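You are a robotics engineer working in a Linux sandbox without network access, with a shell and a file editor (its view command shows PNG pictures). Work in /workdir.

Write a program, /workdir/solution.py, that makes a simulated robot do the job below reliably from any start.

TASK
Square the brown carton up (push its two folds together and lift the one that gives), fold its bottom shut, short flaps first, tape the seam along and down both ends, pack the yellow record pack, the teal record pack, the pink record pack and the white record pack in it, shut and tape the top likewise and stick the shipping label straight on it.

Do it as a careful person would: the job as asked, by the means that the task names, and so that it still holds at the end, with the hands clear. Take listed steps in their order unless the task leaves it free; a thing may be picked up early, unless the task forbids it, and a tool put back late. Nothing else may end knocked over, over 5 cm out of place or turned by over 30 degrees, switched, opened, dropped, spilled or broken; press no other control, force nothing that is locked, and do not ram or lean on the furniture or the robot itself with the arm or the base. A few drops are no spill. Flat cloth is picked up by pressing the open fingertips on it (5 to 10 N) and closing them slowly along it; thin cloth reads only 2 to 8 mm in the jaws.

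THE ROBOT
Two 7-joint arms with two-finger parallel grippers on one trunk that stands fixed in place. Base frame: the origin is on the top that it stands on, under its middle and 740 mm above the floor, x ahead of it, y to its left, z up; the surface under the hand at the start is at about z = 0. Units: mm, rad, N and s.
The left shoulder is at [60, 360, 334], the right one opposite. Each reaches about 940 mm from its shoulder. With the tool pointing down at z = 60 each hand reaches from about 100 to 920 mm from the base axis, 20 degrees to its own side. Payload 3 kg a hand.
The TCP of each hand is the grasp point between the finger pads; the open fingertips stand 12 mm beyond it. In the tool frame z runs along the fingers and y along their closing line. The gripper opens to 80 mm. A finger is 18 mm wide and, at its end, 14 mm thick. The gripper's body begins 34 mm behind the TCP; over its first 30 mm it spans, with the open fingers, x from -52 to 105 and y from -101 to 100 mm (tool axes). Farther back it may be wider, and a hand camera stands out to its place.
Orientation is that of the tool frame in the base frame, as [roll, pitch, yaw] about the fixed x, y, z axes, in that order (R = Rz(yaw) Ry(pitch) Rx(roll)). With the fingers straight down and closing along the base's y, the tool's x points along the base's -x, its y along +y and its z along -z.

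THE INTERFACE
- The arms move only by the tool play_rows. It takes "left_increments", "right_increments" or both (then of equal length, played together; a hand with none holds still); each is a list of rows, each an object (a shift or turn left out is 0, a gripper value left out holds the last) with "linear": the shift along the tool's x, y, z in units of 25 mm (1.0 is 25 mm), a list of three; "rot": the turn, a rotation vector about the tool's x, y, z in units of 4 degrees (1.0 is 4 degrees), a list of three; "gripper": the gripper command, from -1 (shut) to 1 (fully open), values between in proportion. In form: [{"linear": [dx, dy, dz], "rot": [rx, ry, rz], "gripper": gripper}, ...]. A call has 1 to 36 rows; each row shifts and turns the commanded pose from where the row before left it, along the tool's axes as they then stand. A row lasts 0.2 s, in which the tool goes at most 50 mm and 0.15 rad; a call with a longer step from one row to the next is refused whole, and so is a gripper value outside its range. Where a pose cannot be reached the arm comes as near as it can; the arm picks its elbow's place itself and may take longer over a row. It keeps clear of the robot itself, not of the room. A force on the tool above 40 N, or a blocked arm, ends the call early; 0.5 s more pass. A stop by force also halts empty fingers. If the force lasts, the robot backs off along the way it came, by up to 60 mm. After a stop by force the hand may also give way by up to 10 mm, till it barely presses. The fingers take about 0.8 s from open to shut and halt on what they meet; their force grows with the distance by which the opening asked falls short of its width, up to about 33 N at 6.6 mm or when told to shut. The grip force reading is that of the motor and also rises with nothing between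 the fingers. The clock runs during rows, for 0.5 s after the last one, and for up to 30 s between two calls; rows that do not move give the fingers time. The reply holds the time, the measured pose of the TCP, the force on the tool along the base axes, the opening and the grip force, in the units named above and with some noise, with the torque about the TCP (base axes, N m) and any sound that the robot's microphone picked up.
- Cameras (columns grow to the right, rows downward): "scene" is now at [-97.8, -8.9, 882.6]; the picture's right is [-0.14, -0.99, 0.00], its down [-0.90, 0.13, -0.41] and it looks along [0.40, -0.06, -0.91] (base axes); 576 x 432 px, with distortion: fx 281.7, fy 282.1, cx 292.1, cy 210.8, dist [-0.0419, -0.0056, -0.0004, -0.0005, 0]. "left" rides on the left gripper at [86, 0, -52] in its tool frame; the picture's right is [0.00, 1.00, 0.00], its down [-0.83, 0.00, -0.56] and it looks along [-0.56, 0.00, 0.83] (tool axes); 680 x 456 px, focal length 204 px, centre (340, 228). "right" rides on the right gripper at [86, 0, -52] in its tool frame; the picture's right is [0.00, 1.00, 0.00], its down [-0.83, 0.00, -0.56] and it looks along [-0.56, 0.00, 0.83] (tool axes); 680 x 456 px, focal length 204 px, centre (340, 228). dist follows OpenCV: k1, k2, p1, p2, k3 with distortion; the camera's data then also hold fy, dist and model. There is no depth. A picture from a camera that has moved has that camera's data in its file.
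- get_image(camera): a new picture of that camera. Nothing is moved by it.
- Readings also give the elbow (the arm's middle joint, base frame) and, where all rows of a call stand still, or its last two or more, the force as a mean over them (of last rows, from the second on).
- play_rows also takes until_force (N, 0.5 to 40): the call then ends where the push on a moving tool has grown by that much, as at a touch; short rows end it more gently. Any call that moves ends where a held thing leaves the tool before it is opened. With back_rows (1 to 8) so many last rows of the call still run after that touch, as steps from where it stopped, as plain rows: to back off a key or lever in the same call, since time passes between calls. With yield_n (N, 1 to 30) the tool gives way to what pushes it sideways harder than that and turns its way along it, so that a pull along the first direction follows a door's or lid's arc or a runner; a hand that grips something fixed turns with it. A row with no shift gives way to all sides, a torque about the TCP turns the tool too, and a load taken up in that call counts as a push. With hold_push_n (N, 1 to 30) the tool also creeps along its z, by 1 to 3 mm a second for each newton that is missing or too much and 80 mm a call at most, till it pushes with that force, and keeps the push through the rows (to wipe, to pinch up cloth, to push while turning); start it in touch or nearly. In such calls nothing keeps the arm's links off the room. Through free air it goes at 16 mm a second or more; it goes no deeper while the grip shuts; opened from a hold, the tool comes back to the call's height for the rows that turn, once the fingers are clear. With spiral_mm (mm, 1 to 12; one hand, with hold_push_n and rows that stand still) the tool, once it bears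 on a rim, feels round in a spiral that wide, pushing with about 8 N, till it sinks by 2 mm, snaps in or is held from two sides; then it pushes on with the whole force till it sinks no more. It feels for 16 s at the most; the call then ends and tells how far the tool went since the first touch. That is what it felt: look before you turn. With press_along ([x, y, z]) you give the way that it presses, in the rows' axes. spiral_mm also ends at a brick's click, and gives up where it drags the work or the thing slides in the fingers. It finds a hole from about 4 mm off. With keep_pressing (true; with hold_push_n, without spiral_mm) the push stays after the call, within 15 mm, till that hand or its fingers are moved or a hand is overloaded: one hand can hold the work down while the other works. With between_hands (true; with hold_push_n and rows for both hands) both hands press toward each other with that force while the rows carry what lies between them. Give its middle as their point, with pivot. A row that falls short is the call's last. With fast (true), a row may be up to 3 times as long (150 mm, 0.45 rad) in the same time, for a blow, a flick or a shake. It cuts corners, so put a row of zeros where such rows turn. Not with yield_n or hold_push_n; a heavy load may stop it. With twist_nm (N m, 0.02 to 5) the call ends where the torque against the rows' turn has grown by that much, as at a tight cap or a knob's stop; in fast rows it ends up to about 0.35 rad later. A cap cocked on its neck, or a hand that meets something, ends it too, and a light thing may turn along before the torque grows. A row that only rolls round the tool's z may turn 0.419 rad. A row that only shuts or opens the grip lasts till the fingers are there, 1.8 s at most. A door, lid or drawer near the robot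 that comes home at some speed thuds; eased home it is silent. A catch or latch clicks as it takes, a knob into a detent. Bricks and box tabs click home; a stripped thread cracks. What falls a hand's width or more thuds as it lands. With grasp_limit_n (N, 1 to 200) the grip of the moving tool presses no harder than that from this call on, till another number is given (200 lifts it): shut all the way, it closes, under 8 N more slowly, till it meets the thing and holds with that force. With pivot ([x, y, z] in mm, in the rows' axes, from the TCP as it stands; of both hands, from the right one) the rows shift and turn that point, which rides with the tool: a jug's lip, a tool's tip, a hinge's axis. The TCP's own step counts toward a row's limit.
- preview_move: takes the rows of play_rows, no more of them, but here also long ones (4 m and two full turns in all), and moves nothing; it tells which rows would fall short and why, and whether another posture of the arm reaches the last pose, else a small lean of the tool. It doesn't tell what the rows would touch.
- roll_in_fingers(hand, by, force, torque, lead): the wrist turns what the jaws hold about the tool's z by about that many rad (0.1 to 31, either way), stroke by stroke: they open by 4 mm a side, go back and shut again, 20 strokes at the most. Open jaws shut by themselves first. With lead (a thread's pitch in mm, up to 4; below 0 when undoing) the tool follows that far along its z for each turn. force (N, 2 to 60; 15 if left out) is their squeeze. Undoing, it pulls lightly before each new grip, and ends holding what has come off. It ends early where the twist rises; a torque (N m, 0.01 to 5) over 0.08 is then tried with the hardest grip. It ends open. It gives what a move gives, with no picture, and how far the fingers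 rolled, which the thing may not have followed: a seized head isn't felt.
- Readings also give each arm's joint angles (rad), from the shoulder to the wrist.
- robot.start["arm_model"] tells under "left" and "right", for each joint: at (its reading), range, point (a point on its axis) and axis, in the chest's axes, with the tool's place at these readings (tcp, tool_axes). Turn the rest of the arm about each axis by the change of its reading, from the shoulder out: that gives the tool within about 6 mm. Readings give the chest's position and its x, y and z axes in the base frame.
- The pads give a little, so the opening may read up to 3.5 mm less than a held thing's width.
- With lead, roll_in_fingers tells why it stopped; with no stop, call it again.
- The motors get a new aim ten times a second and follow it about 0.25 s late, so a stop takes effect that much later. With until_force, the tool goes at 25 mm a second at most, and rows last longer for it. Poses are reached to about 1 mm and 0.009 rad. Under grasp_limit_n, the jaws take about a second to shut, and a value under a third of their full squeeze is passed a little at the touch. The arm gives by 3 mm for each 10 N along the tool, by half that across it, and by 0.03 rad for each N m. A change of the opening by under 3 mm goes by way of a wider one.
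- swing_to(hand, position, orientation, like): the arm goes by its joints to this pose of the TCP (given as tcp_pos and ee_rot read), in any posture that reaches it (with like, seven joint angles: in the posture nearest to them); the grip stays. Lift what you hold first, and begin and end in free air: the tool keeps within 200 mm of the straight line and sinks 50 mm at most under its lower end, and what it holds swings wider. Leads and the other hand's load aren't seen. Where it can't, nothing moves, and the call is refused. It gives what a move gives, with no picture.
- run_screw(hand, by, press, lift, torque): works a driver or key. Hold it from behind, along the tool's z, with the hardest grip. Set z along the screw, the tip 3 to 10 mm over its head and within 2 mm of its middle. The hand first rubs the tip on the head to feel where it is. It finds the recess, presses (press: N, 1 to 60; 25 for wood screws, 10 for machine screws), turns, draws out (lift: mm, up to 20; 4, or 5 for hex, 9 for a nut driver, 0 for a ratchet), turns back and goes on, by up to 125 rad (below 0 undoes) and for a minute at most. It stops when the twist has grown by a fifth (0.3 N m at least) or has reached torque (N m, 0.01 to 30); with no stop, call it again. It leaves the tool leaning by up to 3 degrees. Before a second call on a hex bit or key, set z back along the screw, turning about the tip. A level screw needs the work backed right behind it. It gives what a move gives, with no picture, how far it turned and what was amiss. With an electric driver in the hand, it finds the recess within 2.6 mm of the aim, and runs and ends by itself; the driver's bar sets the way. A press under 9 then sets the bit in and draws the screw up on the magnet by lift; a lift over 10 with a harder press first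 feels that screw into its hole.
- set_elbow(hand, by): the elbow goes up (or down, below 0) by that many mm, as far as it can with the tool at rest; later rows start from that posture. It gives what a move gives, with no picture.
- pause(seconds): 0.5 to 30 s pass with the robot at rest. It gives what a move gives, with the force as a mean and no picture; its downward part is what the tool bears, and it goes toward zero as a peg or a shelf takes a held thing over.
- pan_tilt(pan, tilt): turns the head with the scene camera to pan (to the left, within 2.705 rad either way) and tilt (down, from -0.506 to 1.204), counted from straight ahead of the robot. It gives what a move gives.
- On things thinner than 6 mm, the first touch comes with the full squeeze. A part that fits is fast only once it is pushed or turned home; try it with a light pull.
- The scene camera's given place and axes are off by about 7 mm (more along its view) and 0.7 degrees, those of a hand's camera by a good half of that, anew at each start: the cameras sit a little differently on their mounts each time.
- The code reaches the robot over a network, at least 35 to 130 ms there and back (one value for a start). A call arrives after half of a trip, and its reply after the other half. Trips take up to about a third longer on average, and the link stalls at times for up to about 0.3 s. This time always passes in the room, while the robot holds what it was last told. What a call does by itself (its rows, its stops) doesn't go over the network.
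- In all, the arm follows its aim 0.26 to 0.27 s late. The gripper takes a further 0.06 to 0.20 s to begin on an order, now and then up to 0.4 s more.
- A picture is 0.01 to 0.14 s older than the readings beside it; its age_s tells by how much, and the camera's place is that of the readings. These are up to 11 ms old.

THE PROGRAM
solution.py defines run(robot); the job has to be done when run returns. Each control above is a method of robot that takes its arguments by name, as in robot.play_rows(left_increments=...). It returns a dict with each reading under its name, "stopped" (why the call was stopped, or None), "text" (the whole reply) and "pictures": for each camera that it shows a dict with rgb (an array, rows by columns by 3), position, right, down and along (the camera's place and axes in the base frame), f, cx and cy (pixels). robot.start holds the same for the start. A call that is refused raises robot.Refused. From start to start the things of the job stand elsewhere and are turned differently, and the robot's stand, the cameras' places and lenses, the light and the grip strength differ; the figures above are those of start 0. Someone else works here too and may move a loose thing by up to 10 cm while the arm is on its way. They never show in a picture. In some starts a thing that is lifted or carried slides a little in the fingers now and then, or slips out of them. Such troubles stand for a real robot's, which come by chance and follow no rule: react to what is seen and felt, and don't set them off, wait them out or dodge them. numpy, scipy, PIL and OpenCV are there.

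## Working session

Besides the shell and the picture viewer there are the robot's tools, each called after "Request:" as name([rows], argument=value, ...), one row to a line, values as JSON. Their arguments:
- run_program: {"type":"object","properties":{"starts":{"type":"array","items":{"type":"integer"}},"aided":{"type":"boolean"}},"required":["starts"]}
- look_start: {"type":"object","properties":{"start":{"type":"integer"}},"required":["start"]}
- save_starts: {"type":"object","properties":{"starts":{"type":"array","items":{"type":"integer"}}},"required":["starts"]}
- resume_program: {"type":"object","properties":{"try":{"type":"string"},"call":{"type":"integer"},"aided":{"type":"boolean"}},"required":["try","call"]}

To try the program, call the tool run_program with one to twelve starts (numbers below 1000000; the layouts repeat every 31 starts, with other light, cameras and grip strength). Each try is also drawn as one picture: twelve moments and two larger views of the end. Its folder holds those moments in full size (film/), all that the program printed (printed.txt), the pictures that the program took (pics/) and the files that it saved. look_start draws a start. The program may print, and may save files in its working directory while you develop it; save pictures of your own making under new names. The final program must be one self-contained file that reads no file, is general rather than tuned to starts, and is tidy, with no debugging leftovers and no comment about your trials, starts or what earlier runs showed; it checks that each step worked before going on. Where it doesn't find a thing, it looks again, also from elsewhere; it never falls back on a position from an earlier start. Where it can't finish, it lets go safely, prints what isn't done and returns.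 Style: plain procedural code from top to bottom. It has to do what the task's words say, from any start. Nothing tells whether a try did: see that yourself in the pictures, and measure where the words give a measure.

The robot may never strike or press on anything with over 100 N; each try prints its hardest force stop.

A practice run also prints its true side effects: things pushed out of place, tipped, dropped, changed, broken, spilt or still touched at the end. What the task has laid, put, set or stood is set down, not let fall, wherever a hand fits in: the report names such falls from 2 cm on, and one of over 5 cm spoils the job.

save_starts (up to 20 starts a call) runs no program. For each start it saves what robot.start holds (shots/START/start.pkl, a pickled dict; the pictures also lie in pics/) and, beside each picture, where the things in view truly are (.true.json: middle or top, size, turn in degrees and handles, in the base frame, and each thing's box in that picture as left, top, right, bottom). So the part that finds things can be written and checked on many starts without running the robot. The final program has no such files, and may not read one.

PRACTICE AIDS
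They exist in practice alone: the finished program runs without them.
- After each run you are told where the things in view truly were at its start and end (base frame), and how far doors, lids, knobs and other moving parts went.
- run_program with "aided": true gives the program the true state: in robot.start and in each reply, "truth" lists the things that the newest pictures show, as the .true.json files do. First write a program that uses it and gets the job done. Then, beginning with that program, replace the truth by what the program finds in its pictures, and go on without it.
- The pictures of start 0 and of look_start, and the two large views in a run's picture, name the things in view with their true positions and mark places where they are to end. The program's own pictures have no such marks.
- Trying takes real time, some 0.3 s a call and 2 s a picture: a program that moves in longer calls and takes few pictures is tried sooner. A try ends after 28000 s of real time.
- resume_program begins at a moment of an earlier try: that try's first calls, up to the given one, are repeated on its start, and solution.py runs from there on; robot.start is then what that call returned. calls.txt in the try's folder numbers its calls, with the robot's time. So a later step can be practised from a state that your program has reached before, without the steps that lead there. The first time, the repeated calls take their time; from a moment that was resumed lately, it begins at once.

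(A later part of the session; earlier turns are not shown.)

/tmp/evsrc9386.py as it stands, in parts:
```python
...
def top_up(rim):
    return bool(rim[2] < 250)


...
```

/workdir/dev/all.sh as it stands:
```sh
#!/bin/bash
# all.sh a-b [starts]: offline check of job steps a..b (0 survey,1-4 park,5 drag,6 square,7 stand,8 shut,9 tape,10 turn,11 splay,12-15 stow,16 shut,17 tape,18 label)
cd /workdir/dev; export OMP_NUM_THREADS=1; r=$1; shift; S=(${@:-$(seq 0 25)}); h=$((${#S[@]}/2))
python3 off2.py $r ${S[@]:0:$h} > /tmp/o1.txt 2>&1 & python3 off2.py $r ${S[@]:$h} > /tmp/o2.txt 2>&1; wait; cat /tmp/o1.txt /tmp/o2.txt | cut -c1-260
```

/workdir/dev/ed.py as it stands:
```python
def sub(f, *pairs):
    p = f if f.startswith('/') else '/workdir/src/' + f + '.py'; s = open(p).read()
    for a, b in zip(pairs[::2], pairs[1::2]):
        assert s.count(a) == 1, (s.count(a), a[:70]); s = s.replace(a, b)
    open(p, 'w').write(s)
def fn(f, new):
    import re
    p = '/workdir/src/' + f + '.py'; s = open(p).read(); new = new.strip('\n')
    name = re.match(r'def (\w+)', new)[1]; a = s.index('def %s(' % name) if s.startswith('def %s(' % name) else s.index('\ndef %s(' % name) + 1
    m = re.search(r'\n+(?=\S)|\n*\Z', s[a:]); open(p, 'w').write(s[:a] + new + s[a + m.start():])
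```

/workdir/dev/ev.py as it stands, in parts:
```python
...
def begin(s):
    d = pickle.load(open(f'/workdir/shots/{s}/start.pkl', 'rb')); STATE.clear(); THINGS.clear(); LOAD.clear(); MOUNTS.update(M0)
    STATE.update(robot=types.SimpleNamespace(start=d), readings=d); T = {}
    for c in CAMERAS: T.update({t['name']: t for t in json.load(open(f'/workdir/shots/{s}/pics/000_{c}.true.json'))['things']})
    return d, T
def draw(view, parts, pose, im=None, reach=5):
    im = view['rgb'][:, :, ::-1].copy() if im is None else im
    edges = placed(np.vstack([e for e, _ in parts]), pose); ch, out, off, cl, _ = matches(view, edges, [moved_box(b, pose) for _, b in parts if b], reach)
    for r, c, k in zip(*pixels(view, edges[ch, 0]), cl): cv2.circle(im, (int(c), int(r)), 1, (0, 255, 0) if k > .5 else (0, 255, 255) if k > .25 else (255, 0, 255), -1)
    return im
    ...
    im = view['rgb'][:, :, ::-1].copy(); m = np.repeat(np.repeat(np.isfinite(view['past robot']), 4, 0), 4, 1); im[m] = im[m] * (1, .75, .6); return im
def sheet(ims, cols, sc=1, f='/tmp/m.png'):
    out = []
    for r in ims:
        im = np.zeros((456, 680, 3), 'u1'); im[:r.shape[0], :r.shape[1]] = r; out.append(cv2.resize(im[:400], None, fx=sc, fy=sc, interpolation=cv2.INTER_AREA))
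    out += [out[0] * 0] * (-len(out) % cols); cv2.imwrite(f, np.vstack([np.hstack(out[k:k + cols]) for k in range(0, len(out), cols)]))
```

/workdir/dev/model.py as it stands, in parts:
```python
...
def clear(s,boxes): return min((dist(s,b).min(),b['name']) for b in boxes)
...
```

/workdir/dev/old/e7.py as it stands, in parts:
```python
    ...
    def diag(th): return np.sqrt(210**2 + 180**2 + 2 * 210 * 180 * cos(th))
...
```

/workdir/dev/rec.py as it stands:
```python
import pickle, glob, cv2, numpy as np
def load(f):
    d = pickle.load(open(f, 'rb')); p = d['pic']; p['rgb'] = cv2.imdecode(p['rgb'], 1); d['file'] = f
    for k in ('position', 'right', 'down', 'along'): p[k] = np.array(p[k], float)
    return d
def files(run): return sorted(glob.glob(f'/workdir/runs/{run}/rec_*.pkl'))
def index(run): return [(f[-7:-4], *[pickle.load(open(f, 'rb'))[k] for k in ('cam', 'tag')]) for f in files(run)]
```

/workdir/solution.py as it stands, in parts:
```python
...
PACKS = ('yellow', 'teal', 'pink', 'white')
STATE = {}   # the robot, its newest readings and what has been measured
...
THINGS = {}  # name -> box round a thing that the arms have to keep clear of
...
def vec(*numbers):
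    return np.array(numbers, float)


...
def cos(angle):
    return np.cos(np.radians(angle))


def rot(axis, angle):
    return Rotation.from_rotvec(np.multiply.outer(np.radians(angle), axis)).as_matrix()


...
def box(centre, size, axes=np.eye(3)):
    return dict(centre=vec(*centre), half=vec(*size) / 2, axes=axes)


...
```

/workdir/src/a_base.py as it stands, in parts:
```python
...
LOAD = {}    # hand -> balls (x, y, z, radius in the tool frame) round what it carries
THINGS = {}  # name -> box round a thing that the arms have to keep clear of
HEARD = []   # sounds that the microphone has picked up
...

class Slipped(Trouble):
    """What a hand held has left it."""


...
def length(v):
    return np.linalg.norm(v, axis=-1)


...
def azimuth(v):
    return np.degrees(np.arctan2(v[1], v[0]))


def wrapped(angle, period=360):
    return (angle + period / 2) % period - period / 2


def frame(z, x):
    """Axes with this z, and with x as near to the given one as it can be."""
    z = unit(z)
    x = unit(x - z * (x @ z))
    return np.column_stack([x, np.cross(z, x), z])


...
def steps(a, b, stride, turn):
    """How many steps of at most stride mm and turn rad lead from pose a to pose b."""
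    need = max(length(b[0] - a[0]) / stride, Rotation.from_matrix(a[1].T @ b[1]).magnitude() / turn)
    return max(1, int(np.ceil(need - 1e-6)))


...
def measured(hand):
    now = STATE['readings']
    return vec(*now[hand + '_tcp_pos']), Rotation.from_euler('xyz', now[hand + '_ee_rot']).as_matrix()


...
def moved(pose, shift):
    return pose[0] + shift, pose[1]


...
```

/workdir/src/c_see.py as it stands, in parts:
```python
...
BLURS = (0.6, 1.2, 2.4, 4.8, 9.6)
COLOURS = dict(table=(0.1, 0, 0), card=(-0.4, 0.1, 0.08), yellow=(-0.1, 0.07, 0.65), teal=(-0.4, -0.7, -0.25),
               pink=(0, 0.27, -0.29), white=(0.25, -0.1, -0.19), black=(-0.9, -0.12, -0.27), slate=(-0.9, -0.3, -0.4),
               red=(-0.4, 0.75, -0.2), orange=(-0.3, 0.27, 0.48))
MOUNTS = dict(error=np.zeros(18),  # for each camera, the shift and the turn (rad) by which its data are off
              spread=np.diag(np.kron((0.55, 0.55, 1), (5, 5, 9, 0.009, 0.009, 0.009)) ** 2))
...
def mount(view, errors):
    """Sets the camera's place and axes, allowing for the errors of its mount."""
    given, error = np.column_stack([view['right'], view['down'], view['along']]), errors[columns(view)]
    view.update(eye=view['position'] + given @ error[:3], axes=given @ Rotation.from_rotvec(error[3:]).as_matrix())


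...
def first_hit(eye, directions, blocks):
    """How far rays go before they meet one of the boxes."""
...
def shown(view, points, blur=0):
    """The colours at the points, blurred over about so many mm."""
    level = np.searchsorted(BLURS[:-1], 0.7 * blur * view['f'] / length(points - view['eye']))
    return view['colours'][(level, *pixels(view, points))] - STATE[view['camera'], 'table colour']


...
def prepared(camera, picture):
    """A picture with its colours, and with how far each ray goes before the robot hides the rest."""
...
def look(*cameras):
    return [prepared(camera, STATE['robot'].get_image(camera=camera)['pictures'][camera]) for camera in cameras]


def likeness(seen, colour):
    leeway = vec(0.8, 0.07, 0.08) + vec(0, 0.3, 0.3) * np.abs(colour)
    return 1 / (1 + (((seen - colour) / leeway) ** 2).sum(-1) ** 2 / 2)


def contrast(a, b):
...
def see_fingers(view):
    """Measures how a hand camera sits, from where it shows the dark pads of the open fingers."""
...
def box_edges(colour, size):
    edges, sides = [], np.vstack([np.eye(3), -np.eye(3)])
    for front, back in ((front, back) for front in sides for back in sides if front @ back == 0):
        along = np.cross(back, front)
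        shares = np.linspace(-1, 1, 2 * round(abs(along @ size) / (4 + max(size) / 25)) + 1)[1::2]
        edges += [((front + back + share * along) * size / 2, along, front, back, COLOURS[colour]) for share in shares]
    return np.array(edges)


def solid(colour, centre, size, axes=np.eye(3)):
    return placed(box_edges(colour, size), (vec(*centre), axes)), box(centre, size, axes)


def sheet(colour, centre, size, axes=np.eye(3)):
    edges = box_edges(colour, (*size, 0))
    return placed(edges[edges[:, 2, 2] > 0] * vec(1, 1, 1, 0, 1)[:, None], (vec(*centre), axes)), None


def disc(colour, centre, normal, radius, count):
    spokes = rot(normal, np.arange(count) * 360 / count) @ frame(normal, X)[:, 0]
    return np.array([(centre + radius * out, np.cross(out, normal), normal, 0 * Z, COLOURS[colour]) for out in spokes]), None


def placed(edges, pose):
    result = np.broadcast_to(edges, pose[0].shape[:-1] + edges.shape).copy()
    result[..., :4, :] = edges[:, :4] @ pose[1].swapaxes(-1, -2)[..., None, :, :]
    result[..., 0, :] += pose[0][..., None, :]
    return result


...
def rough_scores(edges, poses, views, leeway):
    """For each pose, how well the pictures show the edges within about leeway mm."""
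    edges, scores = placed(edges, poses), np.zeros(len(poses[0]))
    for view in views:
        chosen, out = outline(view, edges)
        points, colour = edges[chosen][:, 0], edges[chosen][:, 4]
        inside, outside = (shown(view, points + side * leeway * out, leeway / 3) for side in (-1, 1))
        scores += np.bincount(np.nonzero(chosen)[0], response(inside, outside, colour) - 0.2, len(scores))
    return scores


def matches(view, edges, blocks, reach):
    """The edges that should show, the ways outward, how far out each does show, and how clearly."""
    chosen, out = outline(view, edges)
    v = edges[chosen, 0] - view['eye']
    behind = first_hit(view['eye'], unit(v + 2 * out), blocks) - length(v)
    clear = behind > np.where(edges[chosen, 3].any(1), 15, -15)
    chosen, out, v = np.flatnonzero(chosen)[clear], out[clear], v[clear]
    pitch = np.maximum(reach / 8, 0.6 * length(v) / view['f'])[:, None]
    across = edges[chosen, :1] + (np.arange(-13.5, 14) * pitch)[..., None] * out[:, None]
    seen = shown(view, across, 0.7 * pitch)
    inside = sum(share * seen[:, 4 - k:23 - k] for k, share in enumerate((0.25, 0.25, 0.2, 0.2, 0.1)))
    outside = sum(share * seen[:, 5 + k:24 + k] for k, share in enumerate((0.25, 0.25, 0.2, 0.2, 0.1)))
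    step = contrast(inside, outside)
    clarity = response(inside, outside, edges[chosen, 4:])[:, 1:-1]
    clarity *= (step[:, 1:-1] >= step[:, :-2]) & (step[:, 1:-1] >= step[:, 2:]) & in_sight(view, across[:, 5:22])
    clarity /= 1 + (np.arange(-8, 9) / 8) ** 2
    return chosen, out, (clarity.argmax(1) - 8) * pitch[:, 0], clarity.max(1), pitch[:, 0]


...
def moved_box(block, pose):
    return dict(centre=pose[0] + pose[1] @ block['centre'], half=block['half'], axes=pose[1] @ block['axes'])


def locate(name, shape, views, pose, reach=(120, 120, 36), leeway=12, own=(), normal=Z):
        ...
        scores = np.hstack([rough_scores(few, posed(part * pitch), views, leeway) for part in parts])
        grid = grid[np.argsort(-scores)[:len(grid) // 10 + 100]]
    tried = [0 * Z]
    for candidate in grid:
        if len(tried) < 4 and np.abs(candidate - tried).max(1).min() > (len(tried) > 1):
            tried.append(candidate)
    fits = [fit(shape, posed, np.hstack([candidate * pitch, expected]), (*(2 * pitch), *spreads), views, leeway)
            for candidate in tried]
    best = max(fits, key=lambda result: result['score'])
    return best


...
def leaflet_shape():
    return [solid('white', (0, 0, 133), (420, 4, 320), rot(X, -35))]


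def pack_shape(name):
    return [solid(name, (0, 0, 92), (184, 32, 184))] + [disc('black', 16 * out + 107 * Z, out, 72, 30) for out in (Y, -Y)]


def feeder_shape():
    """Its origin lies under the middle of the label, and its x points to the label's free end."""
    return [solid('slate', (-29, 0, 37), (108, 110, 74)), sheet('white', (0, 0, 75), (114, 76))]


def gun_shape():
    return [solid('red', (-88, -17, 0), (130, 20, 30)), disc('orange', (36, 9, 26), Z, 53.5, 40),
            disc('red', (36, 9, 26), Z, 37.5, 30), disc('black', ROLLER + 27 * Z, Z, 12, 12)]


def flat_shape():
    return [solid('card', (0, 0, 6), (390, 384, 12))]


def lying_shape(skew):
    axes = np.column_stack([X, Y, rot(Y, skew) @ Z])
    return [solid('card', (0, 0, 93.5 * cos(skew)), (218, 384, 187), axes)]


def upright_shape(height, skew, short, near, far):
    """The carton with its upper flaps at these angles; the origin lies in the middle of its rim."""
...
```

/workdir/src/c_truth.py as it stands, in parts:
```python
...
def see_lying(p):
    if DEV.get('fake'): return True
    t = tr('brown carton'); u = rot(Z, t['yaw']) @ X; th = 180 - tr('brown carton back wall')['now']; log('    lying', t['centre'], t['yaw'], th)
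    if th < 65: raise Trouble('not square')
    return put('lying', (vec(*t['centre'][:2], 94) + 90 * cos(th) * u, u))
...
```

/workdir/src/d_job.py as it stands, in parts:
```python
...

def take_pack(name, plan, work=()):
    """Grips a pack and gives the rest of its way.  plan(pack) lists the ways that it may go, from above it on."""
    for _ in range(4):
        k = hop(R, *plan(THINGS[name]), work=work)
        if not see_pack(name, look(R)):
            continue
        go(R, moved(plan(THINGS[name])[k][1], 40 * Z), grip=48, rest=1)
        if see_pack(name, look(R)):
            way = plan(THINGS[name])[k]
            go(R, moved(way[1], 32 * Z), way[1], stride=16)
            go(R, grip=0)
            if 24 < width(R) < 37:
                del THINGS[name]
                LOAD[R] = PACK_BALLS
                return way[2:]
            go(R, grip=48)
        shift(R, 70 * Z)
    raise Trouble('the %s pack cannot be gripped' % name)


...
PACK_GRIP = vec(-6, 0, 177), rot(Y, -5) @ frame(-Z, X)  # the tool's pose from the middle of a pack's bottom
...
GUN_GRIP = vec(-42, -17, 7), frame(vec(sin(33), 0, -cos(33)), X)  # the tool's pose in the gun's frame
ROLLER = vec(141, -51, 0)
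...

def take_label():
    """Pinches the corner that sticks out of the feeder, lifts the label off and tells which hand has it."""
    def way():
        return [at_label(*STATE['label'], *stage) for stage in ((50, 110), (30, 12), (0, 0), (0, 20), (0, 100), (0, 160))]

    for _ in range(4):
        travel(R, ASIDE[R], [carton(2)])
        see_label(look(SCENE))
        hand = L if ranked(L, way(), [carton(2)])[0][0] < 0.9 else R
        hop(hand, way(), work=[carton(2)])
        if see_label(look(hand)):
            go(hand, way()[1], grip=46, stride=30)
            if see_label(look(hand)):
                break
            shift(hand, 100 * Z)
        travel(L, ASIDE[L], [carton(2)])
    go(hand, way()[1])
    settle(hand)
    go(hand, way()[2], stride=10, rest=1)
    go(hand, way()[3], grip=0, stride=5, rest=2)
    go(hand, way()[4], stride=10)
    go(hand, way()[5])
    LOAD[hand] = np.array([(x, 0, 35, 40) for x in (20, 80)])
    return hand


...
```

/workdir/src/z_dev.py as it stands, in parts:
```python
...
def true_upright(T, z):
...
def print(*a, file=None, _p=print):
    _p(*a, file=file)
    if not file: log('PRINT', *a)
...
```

View /tmp/m.png

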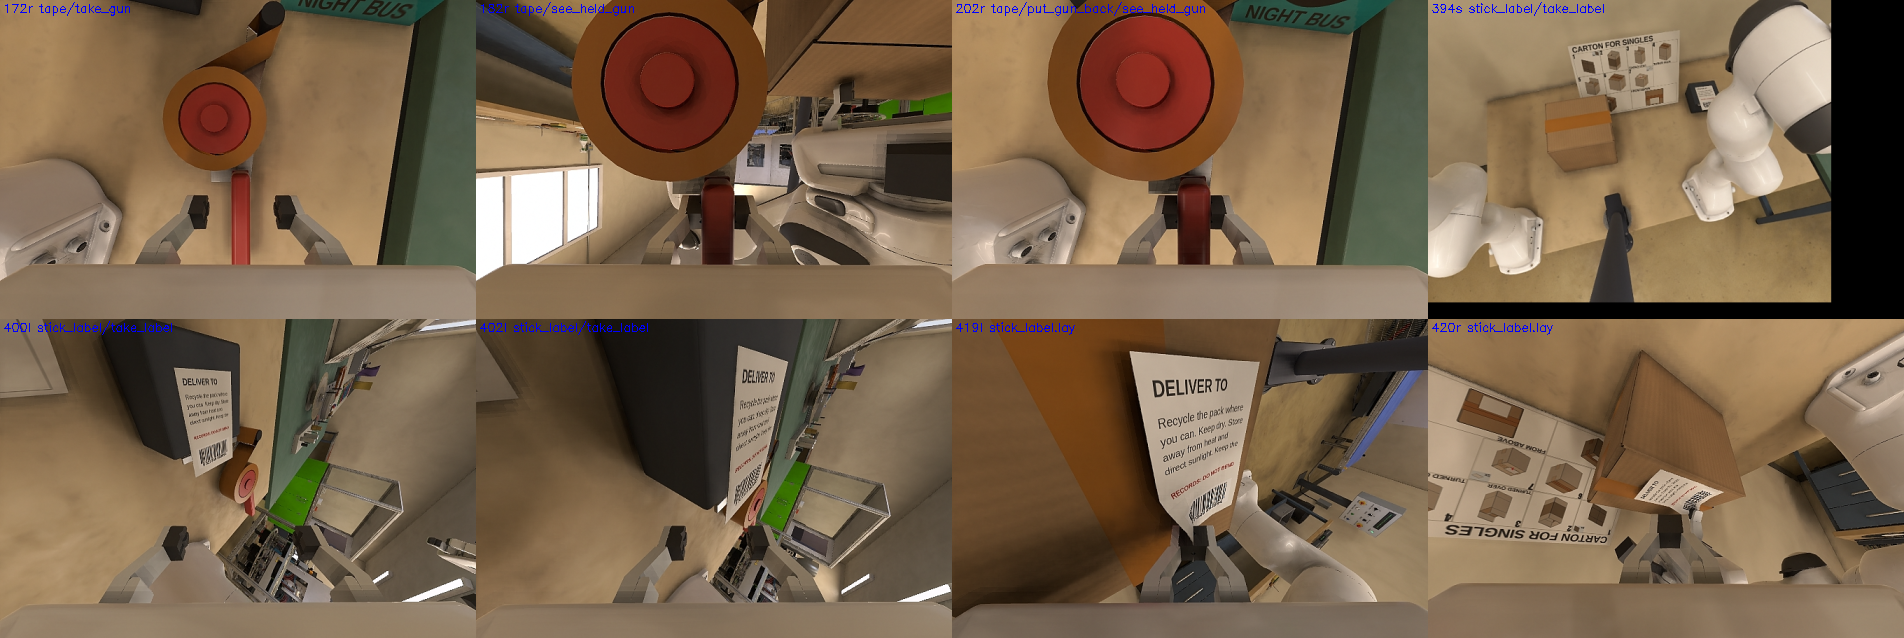

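```bash
cd /workdir/dev; sed -i 's/^def sheet/def montage/' ev.py; sed -i 's/^sheet(/montage(/' /tmp/t.py; OMP_NUM_THREADS=1 python3 /tmp/t.py 064_start4 064_start8
```

```text
leaflet [ 541.6 -243.2] -91.7 ([546.0, -234.0], -92.0) score 31 share 0.37 [1.8 1.8 0.4] 1.0s
table [ 298.4 -181.6] -0.1 None score 51 share 0.51 [1.9 2.1 0.2] 0.2s
feeder [ 277.8 -447.5] 166.2 ([279.0, -447.0], -104.0) score 49 share 0.35 [1.1 1.1 0.8] 2.5s
yellow [140.  185.3] -96.1 ([137.0, 183.0], -95.0) score -2 share 0.19 [1.9 1.9 1.1] 3.1s
teal [203.7 143.5] -97.7 ([203.0, 141.0], -96.0) score -7 share 0.16 [1.6 2.1 1.1] 3.0s
pink [300.5 170.9] -82.4 ([292.0, 175.0], -77.0) score 19 share 0.31 [1.3 2.1 0.6] 3.0s
white [425.1 167.8] -72.2 ([425.0, 173.0], -72.0) score 23 share 0.29 [1.2 1.8 0.7] 3.1s
flat [ 214.6 -193.2] -80.5 ([103.0, -119.0], -81.0) score 35 share 0.39 [1.4 1.3 0.4] 1.0s
gun [ 215.5 -627.5] 12.3 ([216.0, -628.0], 12.0) score 78 share 0.51 [1.  0.8 0.4] 3.9s
[ -0.7   0.9  -0.2  -2.5   2.2  -0.4   1.    2.    1.6   4.    0.5  -5.8  -2.4   3.1  -4.7  -5.9 -14.2   2.5]
leaflet [ 525.6 -174.8] -92.6 ([531.0, -171.0], -92.0) score 44 share 0.44 [1.7 1.4 0.3] 1.0s
table [ 296.8 -180.6] -0.2 None score 52 share 0.50 [2.  2.1 0.2] 0.2s
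feeder [ 378.6 -474.9] 174.8 ([381.0, -474.0], -95.0) score 88 share 0.44 [1.2 1.  0.7] 2.5s
yellow [103.3 122.3] -66.4 ([103.0, 124.0], -67.0) score 16 share 0.27 [1.5 1.7 0.7] 3.0s
teal [211.5 144.8] -99.7 ([212.0, 146.0], -100.0) score 8 share 0.24 [1.4 1.8 0.7] 3.0s
pink [311.1 164.1] -82.7 ([309.0, 164.0], -80.0) score 24 share 0.34 [1.3 1.6 0.7] 3.1s
white [417.9 150.1] -110.0 ([419.0, 151.0], -110.0) score 55 share 0.42 [1.  1.3 0.4] 3.2s
flat [ 183.  -219.7] -96.1 ([97.0, -119.0], -96.0) score 37 share 0.41 [1.2 1.2 0.4] 1.0s
gun [ 165.4 -592.5] 7.7 ([167.0, -594.0], 7.0) score 96 share 0.59 [0.9 0.8 0.4] 3.9s
[-2.4 -3.7 -7.4  4.7  4.5  2.8 -2.8  3.2 -7.5 -3.4 -2.3 -1.   7.9 -4.4  5.9  5.1 12.   8.2]
```

View /tmp/m.png

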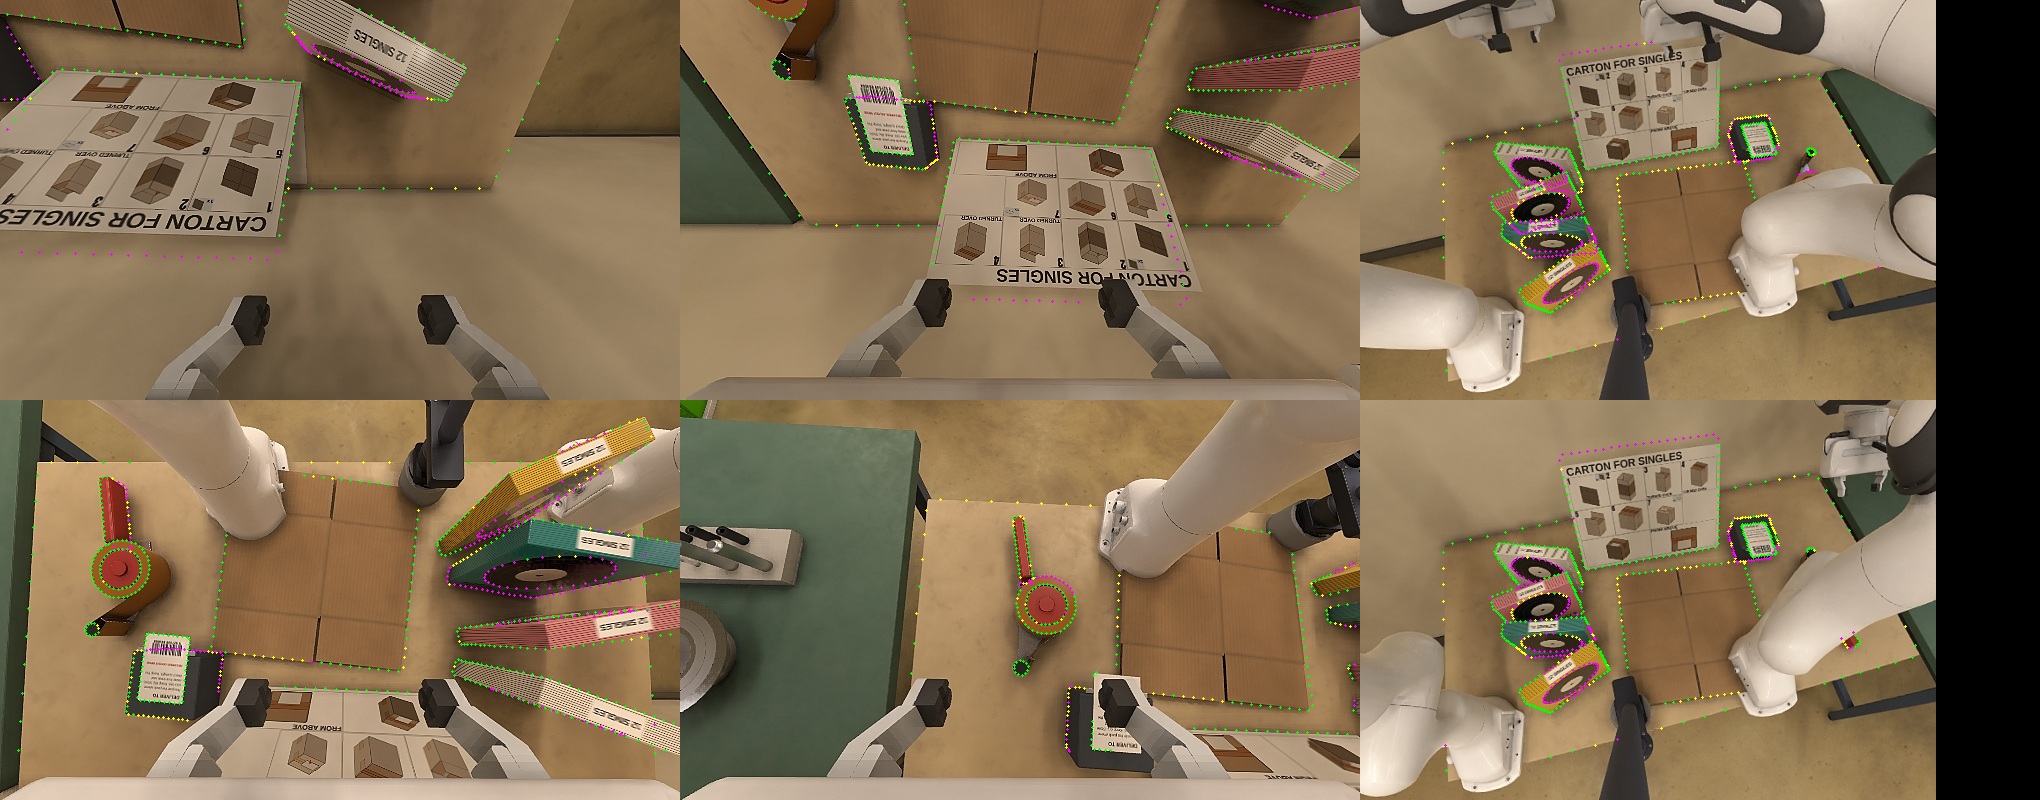

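```bash
cd /workdir/dev; cat >> ev.py <<'E'
def survey_views(run):
    d, T = begin(int(run.split('start')[1]))
    for c in (L, R): see_fingers(prepared(c, d['pictures'][c]))
    V = [prepared(c, d['pictures'][c]) for c in CAMERAS]
    for f in rec.files(run)[:3]:
        r = rec.load(f); STATE['readings'] = r['r']; V.append(prepared(r['cam'], r['pic'])); T.update(r['truth'])
    return V, T
def tpose(t, z=0, dy=0): return vec(*t['centre'][:2], z), rot(Z, t['yaw'] + dy)
def fit_at(name, shape, views, pose, own=(), sp=(.5, .5, .3), leeway=8):
    for view in views:
        mount(view, MOUNTS['error']); view['free'] = np.minimum(view['past robot'], first_hit(view['eye'], view['rays'], [b for n, b in THINGS.items() if n != name]))
    e, s = np.reshape(own, (-1, 2)).T
    return fit(shape, lambda v: (pose[0] + vec(*v[:2], 0), rot(Z, v[2]) @ pose[1]), np.hstack([0, 0, 0, e]), (*sp, *s), views, leeway)
def colour_samples(C, views, parts, pose):
    for view in views:
        edges = placed(np.vstack([e for e, _ in parts]), pose); ch, out, off, cl, pitch = matches(view, edges, [moved_box(b, pose) for _, b in parts if b], 5)
        seen = shown(view, edges[ch, 0] - 3 * pitch[:, None] * out, 1.2 * pitch)
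        for c, s in zip(edges[ch, 4], seen): C.setdefault(next(n for n in COLOURS if np.allclose(COLOURS[n], c)), []).append(s)
def colour_report(C):
    for n, a in C.items(): print(n, len(a), *[np.percentile(np.array(a)[:, k], (10, 50, 90)).round(2).tolist() for k in range(3)])
E
cat > /tmp/t.py <<'E'
import sys; sys.path.insert(0,'/workdir/dev')
from ev import *
C={}; O={}
S=dict(leaflet=(lambda w,l,a,y,z:[solid('white',(0,y,z),(420,3,297),rot(X,-a)*(w/420,1,l/297))],[(420,10),(297,15),(28,4),(-25,10),(133,4)]),
 feeder=(lambda x,l,w,h:[solid('slate',(x,0,h/2),(108,120,74),np.diag([l/108,w/120,h/74])),sheet('white',(0,0,75),(114,76))],[(-29,4),(108,8),(118,8),(74,3)]),
 gun=(lambda hz,hh,z,r1,r2,zr,cx,cy,hl:[solid('red',(-88,-17,hz),(130,20,30),np.diag([hl/130,1,hh/30])),disc('orange',(cx,cy,z),Z,r1,40),disc('red',(cx,cy,z),Z,r2,30),disc('black',ROLLER+zr*Z,Z,12,12)],[(0,5),(30,8),(26,3),(53.5,2),(37.5,2),(27,3),(36,2),(9,2),(130,5)]),
 flat=(lambda x,w,l:[solid('card',(x,0,6),(390,384,12),np.diag([w/390,l/384,1]))],[(0,4),(390,8),(384,8)]),
 pack=(lambda r,z,n=None:[solid(N,(0,0,92),(184,32,184))]+[disc('black',16*o+z*Z,o,r,30) for o in (Y,-Y)],[(72,4),(107,4)]))
for run in ['064_start%d'%k for k in (4,8,10,14,15,17,19,25)]+['063_start6','063_start21','065_start9','065_start18']:
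    V,T=survey_views(run)
    for n in PACKS: THINGS[n]=moved_box(pack_shape(n)[0][1],tpose(T[n+' record pack']))
    THINGS['leaflet']=moved_box(S['leaflet'][0](420,297,28,-25,133)[0][1],tpose(T['leaflet']))
    t=T['brown carton inside']; Q=rot(Z,t['yaw'])
    for k in range(2):
      for name,key,pose in [('leaflet','leaflet',tpose(T['leaflet'])),('gun','gun',tpose(T['red tape gun'],29)),('flat','flat',(vec(*t['top'][:2],0)+Q@vec(90,96.5,0),Q)),('feeder','feeder',tpose(T['shipping label'],0,-90))]+[(n,'pack',tpose(T[n+' record pack'])) for n in PACKS]:
        N=name; b=fit_at(name,S[key][0],V,pose,S[key][1],leeway=12 if k==0 else 8); MOUNTS.update(b['mounts'])
        if k: O.setdefault(name,[]).append([*b['own'],100*b['share']]); colour_samples(C,V,S[key][0](*b['own']),b['pose'])
    print(run,MOUNTS['error']*np.tile([1,1,1,1000,1000,1000],3))
for n,a in O.items(): print(n,np.median(a,0),np.std(a,0))
C={k:np.array(v,float) for k,v in C.items()}; colour_report(C)
E
time OMP_NUM_THREADS=1 python3 /tmp/t.py
```

```text
064_start4 [ -0.9   1.1   0.1  -2.9   3.6  -1.7   0.5   2.    1.4   3.2   2.6  -7.3  -5.7   1.9  -8.2  -7.2 -14.5   0. ]
064_start8 [-2.3 -3.7 -7.3  3.3  3.8  2.3 -2.9  3.1 -7.1 -7.3 -2.7 -1.7  6.4 -6.8  5.   3.4 12.7  6.5]
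064_start10 [  2.2  -0.3   3.6  -0.7  -0.5   2.5  -4.2  -2.9  -5.   -0.4  -0.4   1.7   2.5  -3.5   7.5  -2.3 -13.9   1.4]
064_start14 [  1.   -1.6  -6.2  -5.1  -5.6   7.4   1.1  -3.3  -4.3  -9.5   5.6   7.   -4.9  -1.7   3.5   1.6   3.4 -13.6]
064_start15 [ 1.7 -3.6  1.3 -0.8  1.4  3.9 -0.4 -3.2  4.4  4.9  1.1 -1.6  3.2 -2.2 -2.5 -4.2 -6.   3.5]
064_start17 [  3.2   2.1  -5.6   0.1   3.   -4.6  -3.2  -2.6   0.4  -1.6   4.6   6.3   7.7  -0.3  -1.1 -12.1  -2.4   7.8]
064_start19 [-0.9  3.8  4.6 -2.9  2.9 -0.9  2.4 -2.   0.1 -4.1 -3.2 -0.1  7.3 -1.9 -2.3 -1.9 10.5  1.2]
064_start25 [ -0.1  -0.5  -2.4   2.4  -3.9   1.8  -2.1  -0.4   2.2  -0.    2.4   0.7   5.1  -2.1   6.2  -2.  -10.4   3.9]
063_start6 [ 1.8  0.7 -1.3  1.4  2.4  0.7 -0.7 -0.8 -0.  -0.8 -1.1 -0.5  3.  -3.1 12.7 11.9 -5.3  4.5]
063_start21 [-2.7  2.7 -6.7 -2.7  2.7  2.   1.5  0.4 12.3  1.1 -2.2 -3.   6.8 -2.  -6.9 -0.5  7.4 -3.7]
065_start9 [-0.2  2.7  3.3  0.6  2.8  2.7  1.2 -4.5 -0.6 -5.9 -4.1 -1.1  3.2 -7.9  8.6  3.5  4.8  2. ]
065_start18 [  3.9  -1.8  11.5  -0.9   5.4  -3.9  -1.3   0.5   4.7   0.3  -4.8  -3.5  -0.4   1.1 -16.8 -10.3 -12.   -5.4]
leaflet [419.9 300.4  29.9 -21.4 135.2  70.7] [0.6 0.8 0.2 0.5 0.7 1.9]
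gun [  0.5  26.3  24.5  53.7  36.5  25.2  35.9   9.7 127.3  50.2] [0.5 1.  0.2 0.2 0.2 0.5 0.4 0.3 0.8 4.3]
flat [  0.  387.3 387.4  38.1] [0.6 1.  1.  2.3]
feeder [-29.3 105.5 113.6  73.4  40.1] [0.3 0.6 0.5 0.4 2.8]
yellow [ 71.1 107.   26.1] [0.2 0.1 3.8]
teal [ 71.8 106.1  19.8] [0.6 0.5 3.1]
pink [ 68.7 104.3  39.5] [0.9 0.8 7.1]
white [ 72.  106.3  36. ] [0.4 0.4 3.8]
white 8486 [-0.05, 0.37, 0.6] [-0.12, -0.1, -0.04] [-0.23, -0.18, -0.09]
orange 1038 [-0.41, -0.21, 0.07] [0.16, 0.27, 0.29] [0.05, 0.41, 0.51]
red 1877 [-0.68, -0.31, -0.01] [0.43, 0.69, 0.8] [-0.19, -0.15, 0.01]
black 4562 [-1.5, -0.85, -0.29] [-0.12, 0.0, 0.07] [-0.23, -0.01, 0.08]
card 3334 [-0.42, -0.12, 0.03] [0.05, 0.07, 0.09] [0.02, 0.05, 0.08]
slate 3590 [-1.08, -0.64, 0.43] [-0.17, -0.13, -0.1] [-0.3, -0.25, -0.2]
yellow 2476 [-0.6, 0.02, 0.25] [-0.01, 0.06, 0.12] [0.12, 0.47, 0.74]
teal 2263 [-0.85, -0.27, 0.06] [-0.63, -0.35, -0.11] [-0.22, -0.13, -0.0]
pink 2240 [-0.52, -0.04, 0.33] [0.01, 0.24, 0.33] [-0.26, -0.21, -0.05]
real	0m43.145s
user	0m42.568s
sys	0m0.405s
```

```bash
cd /workdir/dev; python3 - <<'E'
from ed import *
s=open('/workdir/src/c_see.py').read()
a=s.index('COLOURS = dict'); b=s.index('MOUNTS = ')
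s=s[:a]+'''COLOURS = dict(  # each with how much it may differ
    table=((0.1, 0, 0), (0.8, 0.07, 0.08)), card=((-0.4, 0.09, 0.08), (0.9, 0.08, 0.11)),
    yellow=((-0.1, 0.06, 0.6), (0.8, 0.12, 0.36)), teal=((-0.4, -0.6, -0.18), (0.9, 0.42, 0.2)),
    pink=((0, 0.28, -0.24), (0.8, 0.2, 0.16)), white=((0.3, -0.1, -0.18), (0.7, 0.1, 0.14)),
    black=((-1.3, -0.03, -0.08), (0.7, 0.25, 0.3)), slate=((-0.9, -0.14, -0.27), (0.7, 0.13, 0.17)),
    red=((-0.3, 0.75, -0.17), (0.9, 0.35, 0.2)), orange=((-0.3, 0.27, 0.45), (0.8, 0.15, 0.25)))
'''+s[b:]
open('/workdir/src/c_see.py','w').write(s)
fn('c_see','''
def likeness(seen, colour):
    usual, leeway = np.moveaxis(colour, -2, 0)
    return 1 / (1 + length((seen - usual) / leeway) ** 4 / 2)
''')
sub('c_see',"front, back, COLOURS[colour])","front, back, *COLOURS[colour])","vec(1, 1, 1, 0, 1)","vec(1, 1, 1, 0, 1, 1)",
"""    return np.array([(centre + radius * out, np.cross(out, normal), normal, 0 * Z, COLOURS[colour]) for out in spokes]), None""",
"""    return np.array([(centre + radius * out, np.cross(out, normal), normal, 0 * Z, *COLOURS[colour])
                     for out in spokes]), None""",
"edges[chosen][:, 0], edges[chosen][:, 4]","edges[chosen][:, 0], edges[chosen][:, 4:]","edges[chosen, 4:])","edges[chosen, None, 4:])",
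"solid('white', (0, 0, 133), (420, 4, 320), rot(X, -35))","solid('white', (0, 0, 135), (420, 3, 300), rot(X, -30))",
"""[solid(name, (0, 0, 92), (184, 32, 184))] + [disc('black', 16 * out + 107 * Z, out, 72, 30) for out in (Y, -Y)]""",
"""[solid(name, 0 * Z, (184, 32, 184))] + [disc('black', 16 * out + 14 * Z, out, 72, 20) for out in (Y, -Y)]""",
"(-29, 0, 37), (108, 110, 74)), sheet('white', (0, 0, 75),","(-29, 0, -38), (106, 114, 73)), sheet('white', 0 * Z,","Its origin lies under the","Its origin is the",
"(130, 20, 30)), disc('orange', (36, 9, 26)","(128, 20, 26)), disc('orange', (36, 9.6, 24.5)","(36, 9, 26), Z, 37.5","(36, 9.6, 24.5), Z, 36.5","ROLLER + 27","ROLLER + 25",
"(390, 384, 12)","(388, 388, 12)","(218, 384, 187)","(218, 388, 187)",
"""    best = max(fits, key=lambda result: result['score'])
    return best
""","""    return max(fits, key=lambda result: result['score'])
""")
sub('a_base','''class Slipped(''','''class Unseen(Trouble):
    """A thing does not show in the pictures."""


class Slipped(''')
open('/workdir/src/c_see.py','a').write('''# ---------------------------------------------------------------- finding the things
# Each see_ function notes where its thing is now, and tells whether it has stayed about where it was.

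def find(name, shape, views, pose, **options):
    found = locate(name, shape, views, pose, **options)
    if found['share'] < 0.22 or found['score'] < 2:
        raise Unseen('the %s is not seen' % name)
    MOUNTS.update(found['mounts'])
    MOUNTS['spread'] += np.diag(np.tile(np.repeat((0.1, 0.0003), 3), 3) ** 2)
    found['stayed'] = steps(pose, found['pose'], 25, 0.17) == 1
    return found


def find_loose(name, shape, views, height, yaw, leeway=12):
    """Finds a thing near its last place, or else anywhere on the table."""
    if name in PLACES:
        found = find(name, shape, views, PLACES[name], leeway=leeway)
    else:
        middle = vec(300, -180, height), rot(Z, yaw)
        found = dict(find(name, shape, views, middle, reach=(330, 650, 80), leeway=leeway + 1), stayed=False)
    PLACES[name] = found['pose']
    return found['stayed']


def see_table(views):
    middle = find('table', table_shape, views, (vec(300, -180, 0), np.eye(3)), reach=(200, 300, 0), leeway=14)['pose'][0]
    STATE['table'] = middle + vec(350, -650, 0)
    THINGS['wall'] = box(middle + vec(400, 0, 300), (100, 3000, 1500))


def see_leaflet(views):
    find_loose('leaflet', leaflet_shape, views, 0, -90, 18)
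    middle, axes = PLACES['leaflet']
    THINGS['leaflet'] = moved_box(leaflet_shape()[0][1], PLACES['leaflet'])
    STATE['corner'] = middle + axes @ vec(-210, -75, 0) + max(0, 190 * axes[1, 1]) * Y


def see_pack(name, views):
    stayed = find_loose(name, lambda: pack_shape(name), views, 92, -90)
    THINGS[name] = moved_box(pack_shape(name)[0][1], PLACES[name])
    return stayed


def see_gun(views):
    stayed = find_loose('gun', gun_shape, views, 29, 0)
    THINGS['gun'] = moved_box(box(0 * Z, (306, 126, 30)), PLACES['gun'])
    return stayed


def see_label(views):
    stayed = find_loose('feeder', feeder_shape, views, 75, 180)
    THINGS['feeder'] = moved_box(box((-26, 0, -38), (118, 120, 74)), PLACES['feeder'])
    STATE['label'] = PLACES['feeder'][0], PLACES['feeder'][1][:, 0]
    return stayed


def see_flat(views):
    stayed = find_loose('carton', flat_shape, views, 0, -90, 16)
    middle, axes = PLACES['carton']
    STATE['flat'] = middle - 195 * axes[:, 0], axes[:, 0]
    return stayed


def see_lying(views):
    centre, u = STATE['lying']
    found = find('carton', lying_shape, views, (centre - 94 * Z, frame(Z, u)), leeway=14, own=[(8, 6)])
    STATE['lying'] = found['pose'][0] + 94 * Z, found['pose'][1][:, 0]
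    return found['stayed']


def see_upright(views, *flaps):
    """flaps are the angles at which the short flaps, the near one and the far one should stand."""
    rim, u = STATE['rim']
    skew = (0, 7) if flaps[0] < 80 and not top_up(rim) else (0, 2)
    found = find('carton', lambda *own: upright_shape(rim[2], *own), views, (rim, frame(Z, u)),
                 own=[skew] + [(angle, 2 if angle > 80 else 7) for angle in flaps])
    STATE['rim'] = found['pose'][0], found['pose'][1][:, 0]
    return found['stayed']


def see_held(name, shape, grip):
    """The right hand's pose in the frame of the thing that it holds, which may have slid between the fingers."""
    p, axes = measured(R)
    turned = axes @ grip[1].T
    origin, turned = find(name, shape, look(R), (p - turned @ grip[0], turned), reach=(20, 20, 20), leeway=5,
                          normal=axes[:, 1])['pose']
    return (p - origin) @ turned, turned.T @ axes


''')
sub('a_base',"THINGS = {}  #","PLACES = {}  # name -> the pose in which a loose thing was last seen or left\nTHINGS = {}  #")
E
cat > rp.py <<'E'
"""rp.py [-k kinds] [-m move] [-d N,N] runs: replay the recorded looks"""
from ev import *
import argparse
ap = argparse.ArgumentParser(); ap.add_argument('-k', default=''); ap.add_argument('-m', type=float, default=0); ap.add_argument('-d', default=''); ap.add_argument('-t', type=float, default=4); ap.add_argument('runs', nargs='+'); A = ap.parse_args()
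LAST = {}; _locate = locate
def locate(name, shape, views, pose, **o):
    t0 = time.time(); b = _locate(name, shape, views, pose, **o); LAST.update(b, shape=shape, t=time.time() - t0); return b
rng = np.random.default_rng(1); S = {}; ims = []
def off(p, Q):
    if not A.m: return p, Q
    return p + rot(Z, rng.uniform(0, 360)) @ X * A.m * rng.uniform(.4, 1), rot(Z, rng.uniform(-.2, .2) * A.m) @ Q
for run in A.runs:
    V, T = survey_views(run); PLACES.clear()
    for n in PACKS: PLACES[n] = tpose(T[n + ' record pack'], 92)
    PLACES.update(leaflet=tpose(T['leaflet']), gun=tpose(T['red tape gun'], 29), feeder=tpose(T['shipping label'], 75, -90))
    see_leaflet(V); see_table(V); see_label(V); see_gun(V); fixed = {k: THINGS[k] for k in ('leaflet', 'wall')}
    groups = []
    for f in rec.files(run)[3:]:
        r = rec.load(f); r['n'] = int(f[-7:-4])
        if groups and groups[-1][-1]['n'] == r['n'] - 1 and groups[-1][-1]['tag'] == r['tag']: groups[-1].append(r)
        else: groups.append([r])
    for g in groups:
        r = g[0]; tag = r['tag']; K = g[-1]['known']; now = {}; [now.update(x['truth']) for x in g]; cams = ''.join(x['cam'][0] for x in g)
        STATE.update({k: v for k, v in r['state'].items() if isinstance(k, str)}, readings=r['r']); THINGS.clear(); THINGS.update(r['things'], **fixed)
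        top = 'rim' in STATE and top_up(STATE['rim'][0]); kind = re.sub(r'\.(yellow|teal|pink|white)', '', tag) + ':' + cams + ('^' if top else '')
        if not tag or not re.search(A.k, kind) or (A.d and A.d != 'bad' and str(r['n']) not in A.d.split(',')): continue
        W = [prepared(x['cam'], x['pic']) for x in g]; look = lambda *c: W; name = (re.findall('yellow|teal|pink|white', tag) or [''])[0]; note = ''; per = 360
        try:
            if 'take_pack' in tag:
                true = tpose(K[name + ' record pack'], 92); per = 180; PLACES[name] = off(THINGS[name]['centre'], THINGS[name]['axes']); see_pack(name, W)
            elif 'held' in tag:
                true = None
                grip = GUN_GRIP if 'gun' in tag else (vec(0, 0, 80), frame(-Z, X)) if 'park' in tag else moved(PACK_GRIP, -92 * Z * (PACK_GRIP[0][2] > 100))
                got = see_held(name or 'gun', (lambda: pack_shape(name)) if name else gun_shape, grip)
            elif 'take_gun' in tag: true = tpose(K['red tape gun'], 29); PLACES['gun'] = off(THINGS['gun']['centre'], THINGS['gun']['axes']); see_gun(W)
            elif 'take_label' in tag: true = tpose(K['shipping label'], 75, -90); PLACES['feeder'] = off(*true); see_label(W)
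            elif tag == 'drag' or tag == 'square' and 'lying' not in r['state']:
                t = K['brown carton inside']; Q = rot(Z, t['yaw']); true = vec(*t['top'][:2], 0) + Q @ vec(90, 96.5, 0), Q
                PLACES['carton'] = off(STATE['flat'][0] + 195 * STATE['flat'][1], frame(Z, STATE['flat'][1])); see_flat(W)
            elif tag in ('square', 'stand_up/carry'):
                t = K['brown carton']; Q = rot(Z, t['yaw']); th = 180 - K['brown carton back wall']['now']; true = vec(*t['centre'][:2], 0) + 90 * cos(th) * Q[:, 0], Q; kind += 'lying'; note = 90 - th
                STATE['lying'] = off(*STATE['lying']); see_lying(W)
            elif tag in ('stick_label.lay', 'stick_label.wipe'): continue
            else:
                o, c = (-69, 25) if top else (0, 47); t = true_upright(now, STATE['rim'][0][2]) or STATE['rim']; true = t[0], frame(Z, t[1]); note = K['brown carton back wall']['now'] - 90
                fl = {'shut': (0, o, o), 'shut.over': (51, o, o), 'shut.brace': (86, o, c), 'shut.again': (87, c, c), 'shut.press': (90, c, 90), 'splay': (0, 0, 0)}.get(tag, (0, -69, -69) if 'stow' in tag else (90, 90, 90))
                STATE['rim'] = off(*STATE['rim']); see_upright(W, *fl)
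        except Unseen: note = 'UNSEEN'
        e = vec(*(LAST['pose'][0] - true[0])[:2], wrapped(azimuth(LAST['pose'][1][:, 0]) - azimuth(true[1][:, 0]), per)) if true else LAST['values'][:3]
        S.setdefault(kind, []).append([*e, 100 * LAST['share'], LAST['score'], LAST['t']])
        bad = np.abs(e * (1, 1, 1.5)).max() > A.t or note == 'UNSEEN'
        if bad or A.d not in ('', 'bad'):
            print(run[4:], r['n'], kind, name, e, 'sh %.2f sc %.0f' % (LAST['share'], LAST['score']), LAST['own'], note)
            if A.d: ims += [draw(v, LAST['shape'](*LAST['own']), LAST['pose']) for v in W if not mount(v, LAST['mounts']['error'])]
for k, a in S.items(): a = np.array(a); print('%-36s n%-3d mean %s sd %s share %.0f..%.0f score>%.0f %.1fs' % (k, len(a), a[:, :3].mean(0), a[:, :3].std(0), a[:, 3].min(), a[:, 3].max(), a[:, 4].min(), a[:, 5].mean()))
if ims: montage(ims[:12], 3 if len(ims) < 10 else 4, .75)
E
time OMP_NUM_THREADS=1 python3 rp.py 064_start8
```

```text
Traceback (most recent call last):
  File "/workdir/dev/rp.py", line 49, in <module>
    e = vec(*(LAST['pose'][0] - true[0])[:2], wrapped(azimuth(LAST['pose'][1][:, 0]) - azimuth(true[1][:, 0]), per)) if true else LAST['values'][:3]
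              ~~~~^^^^^^^^
KeyError: 'pose'

real	0m6.193s
user	0m5.618s
sys	0m0.334s
```

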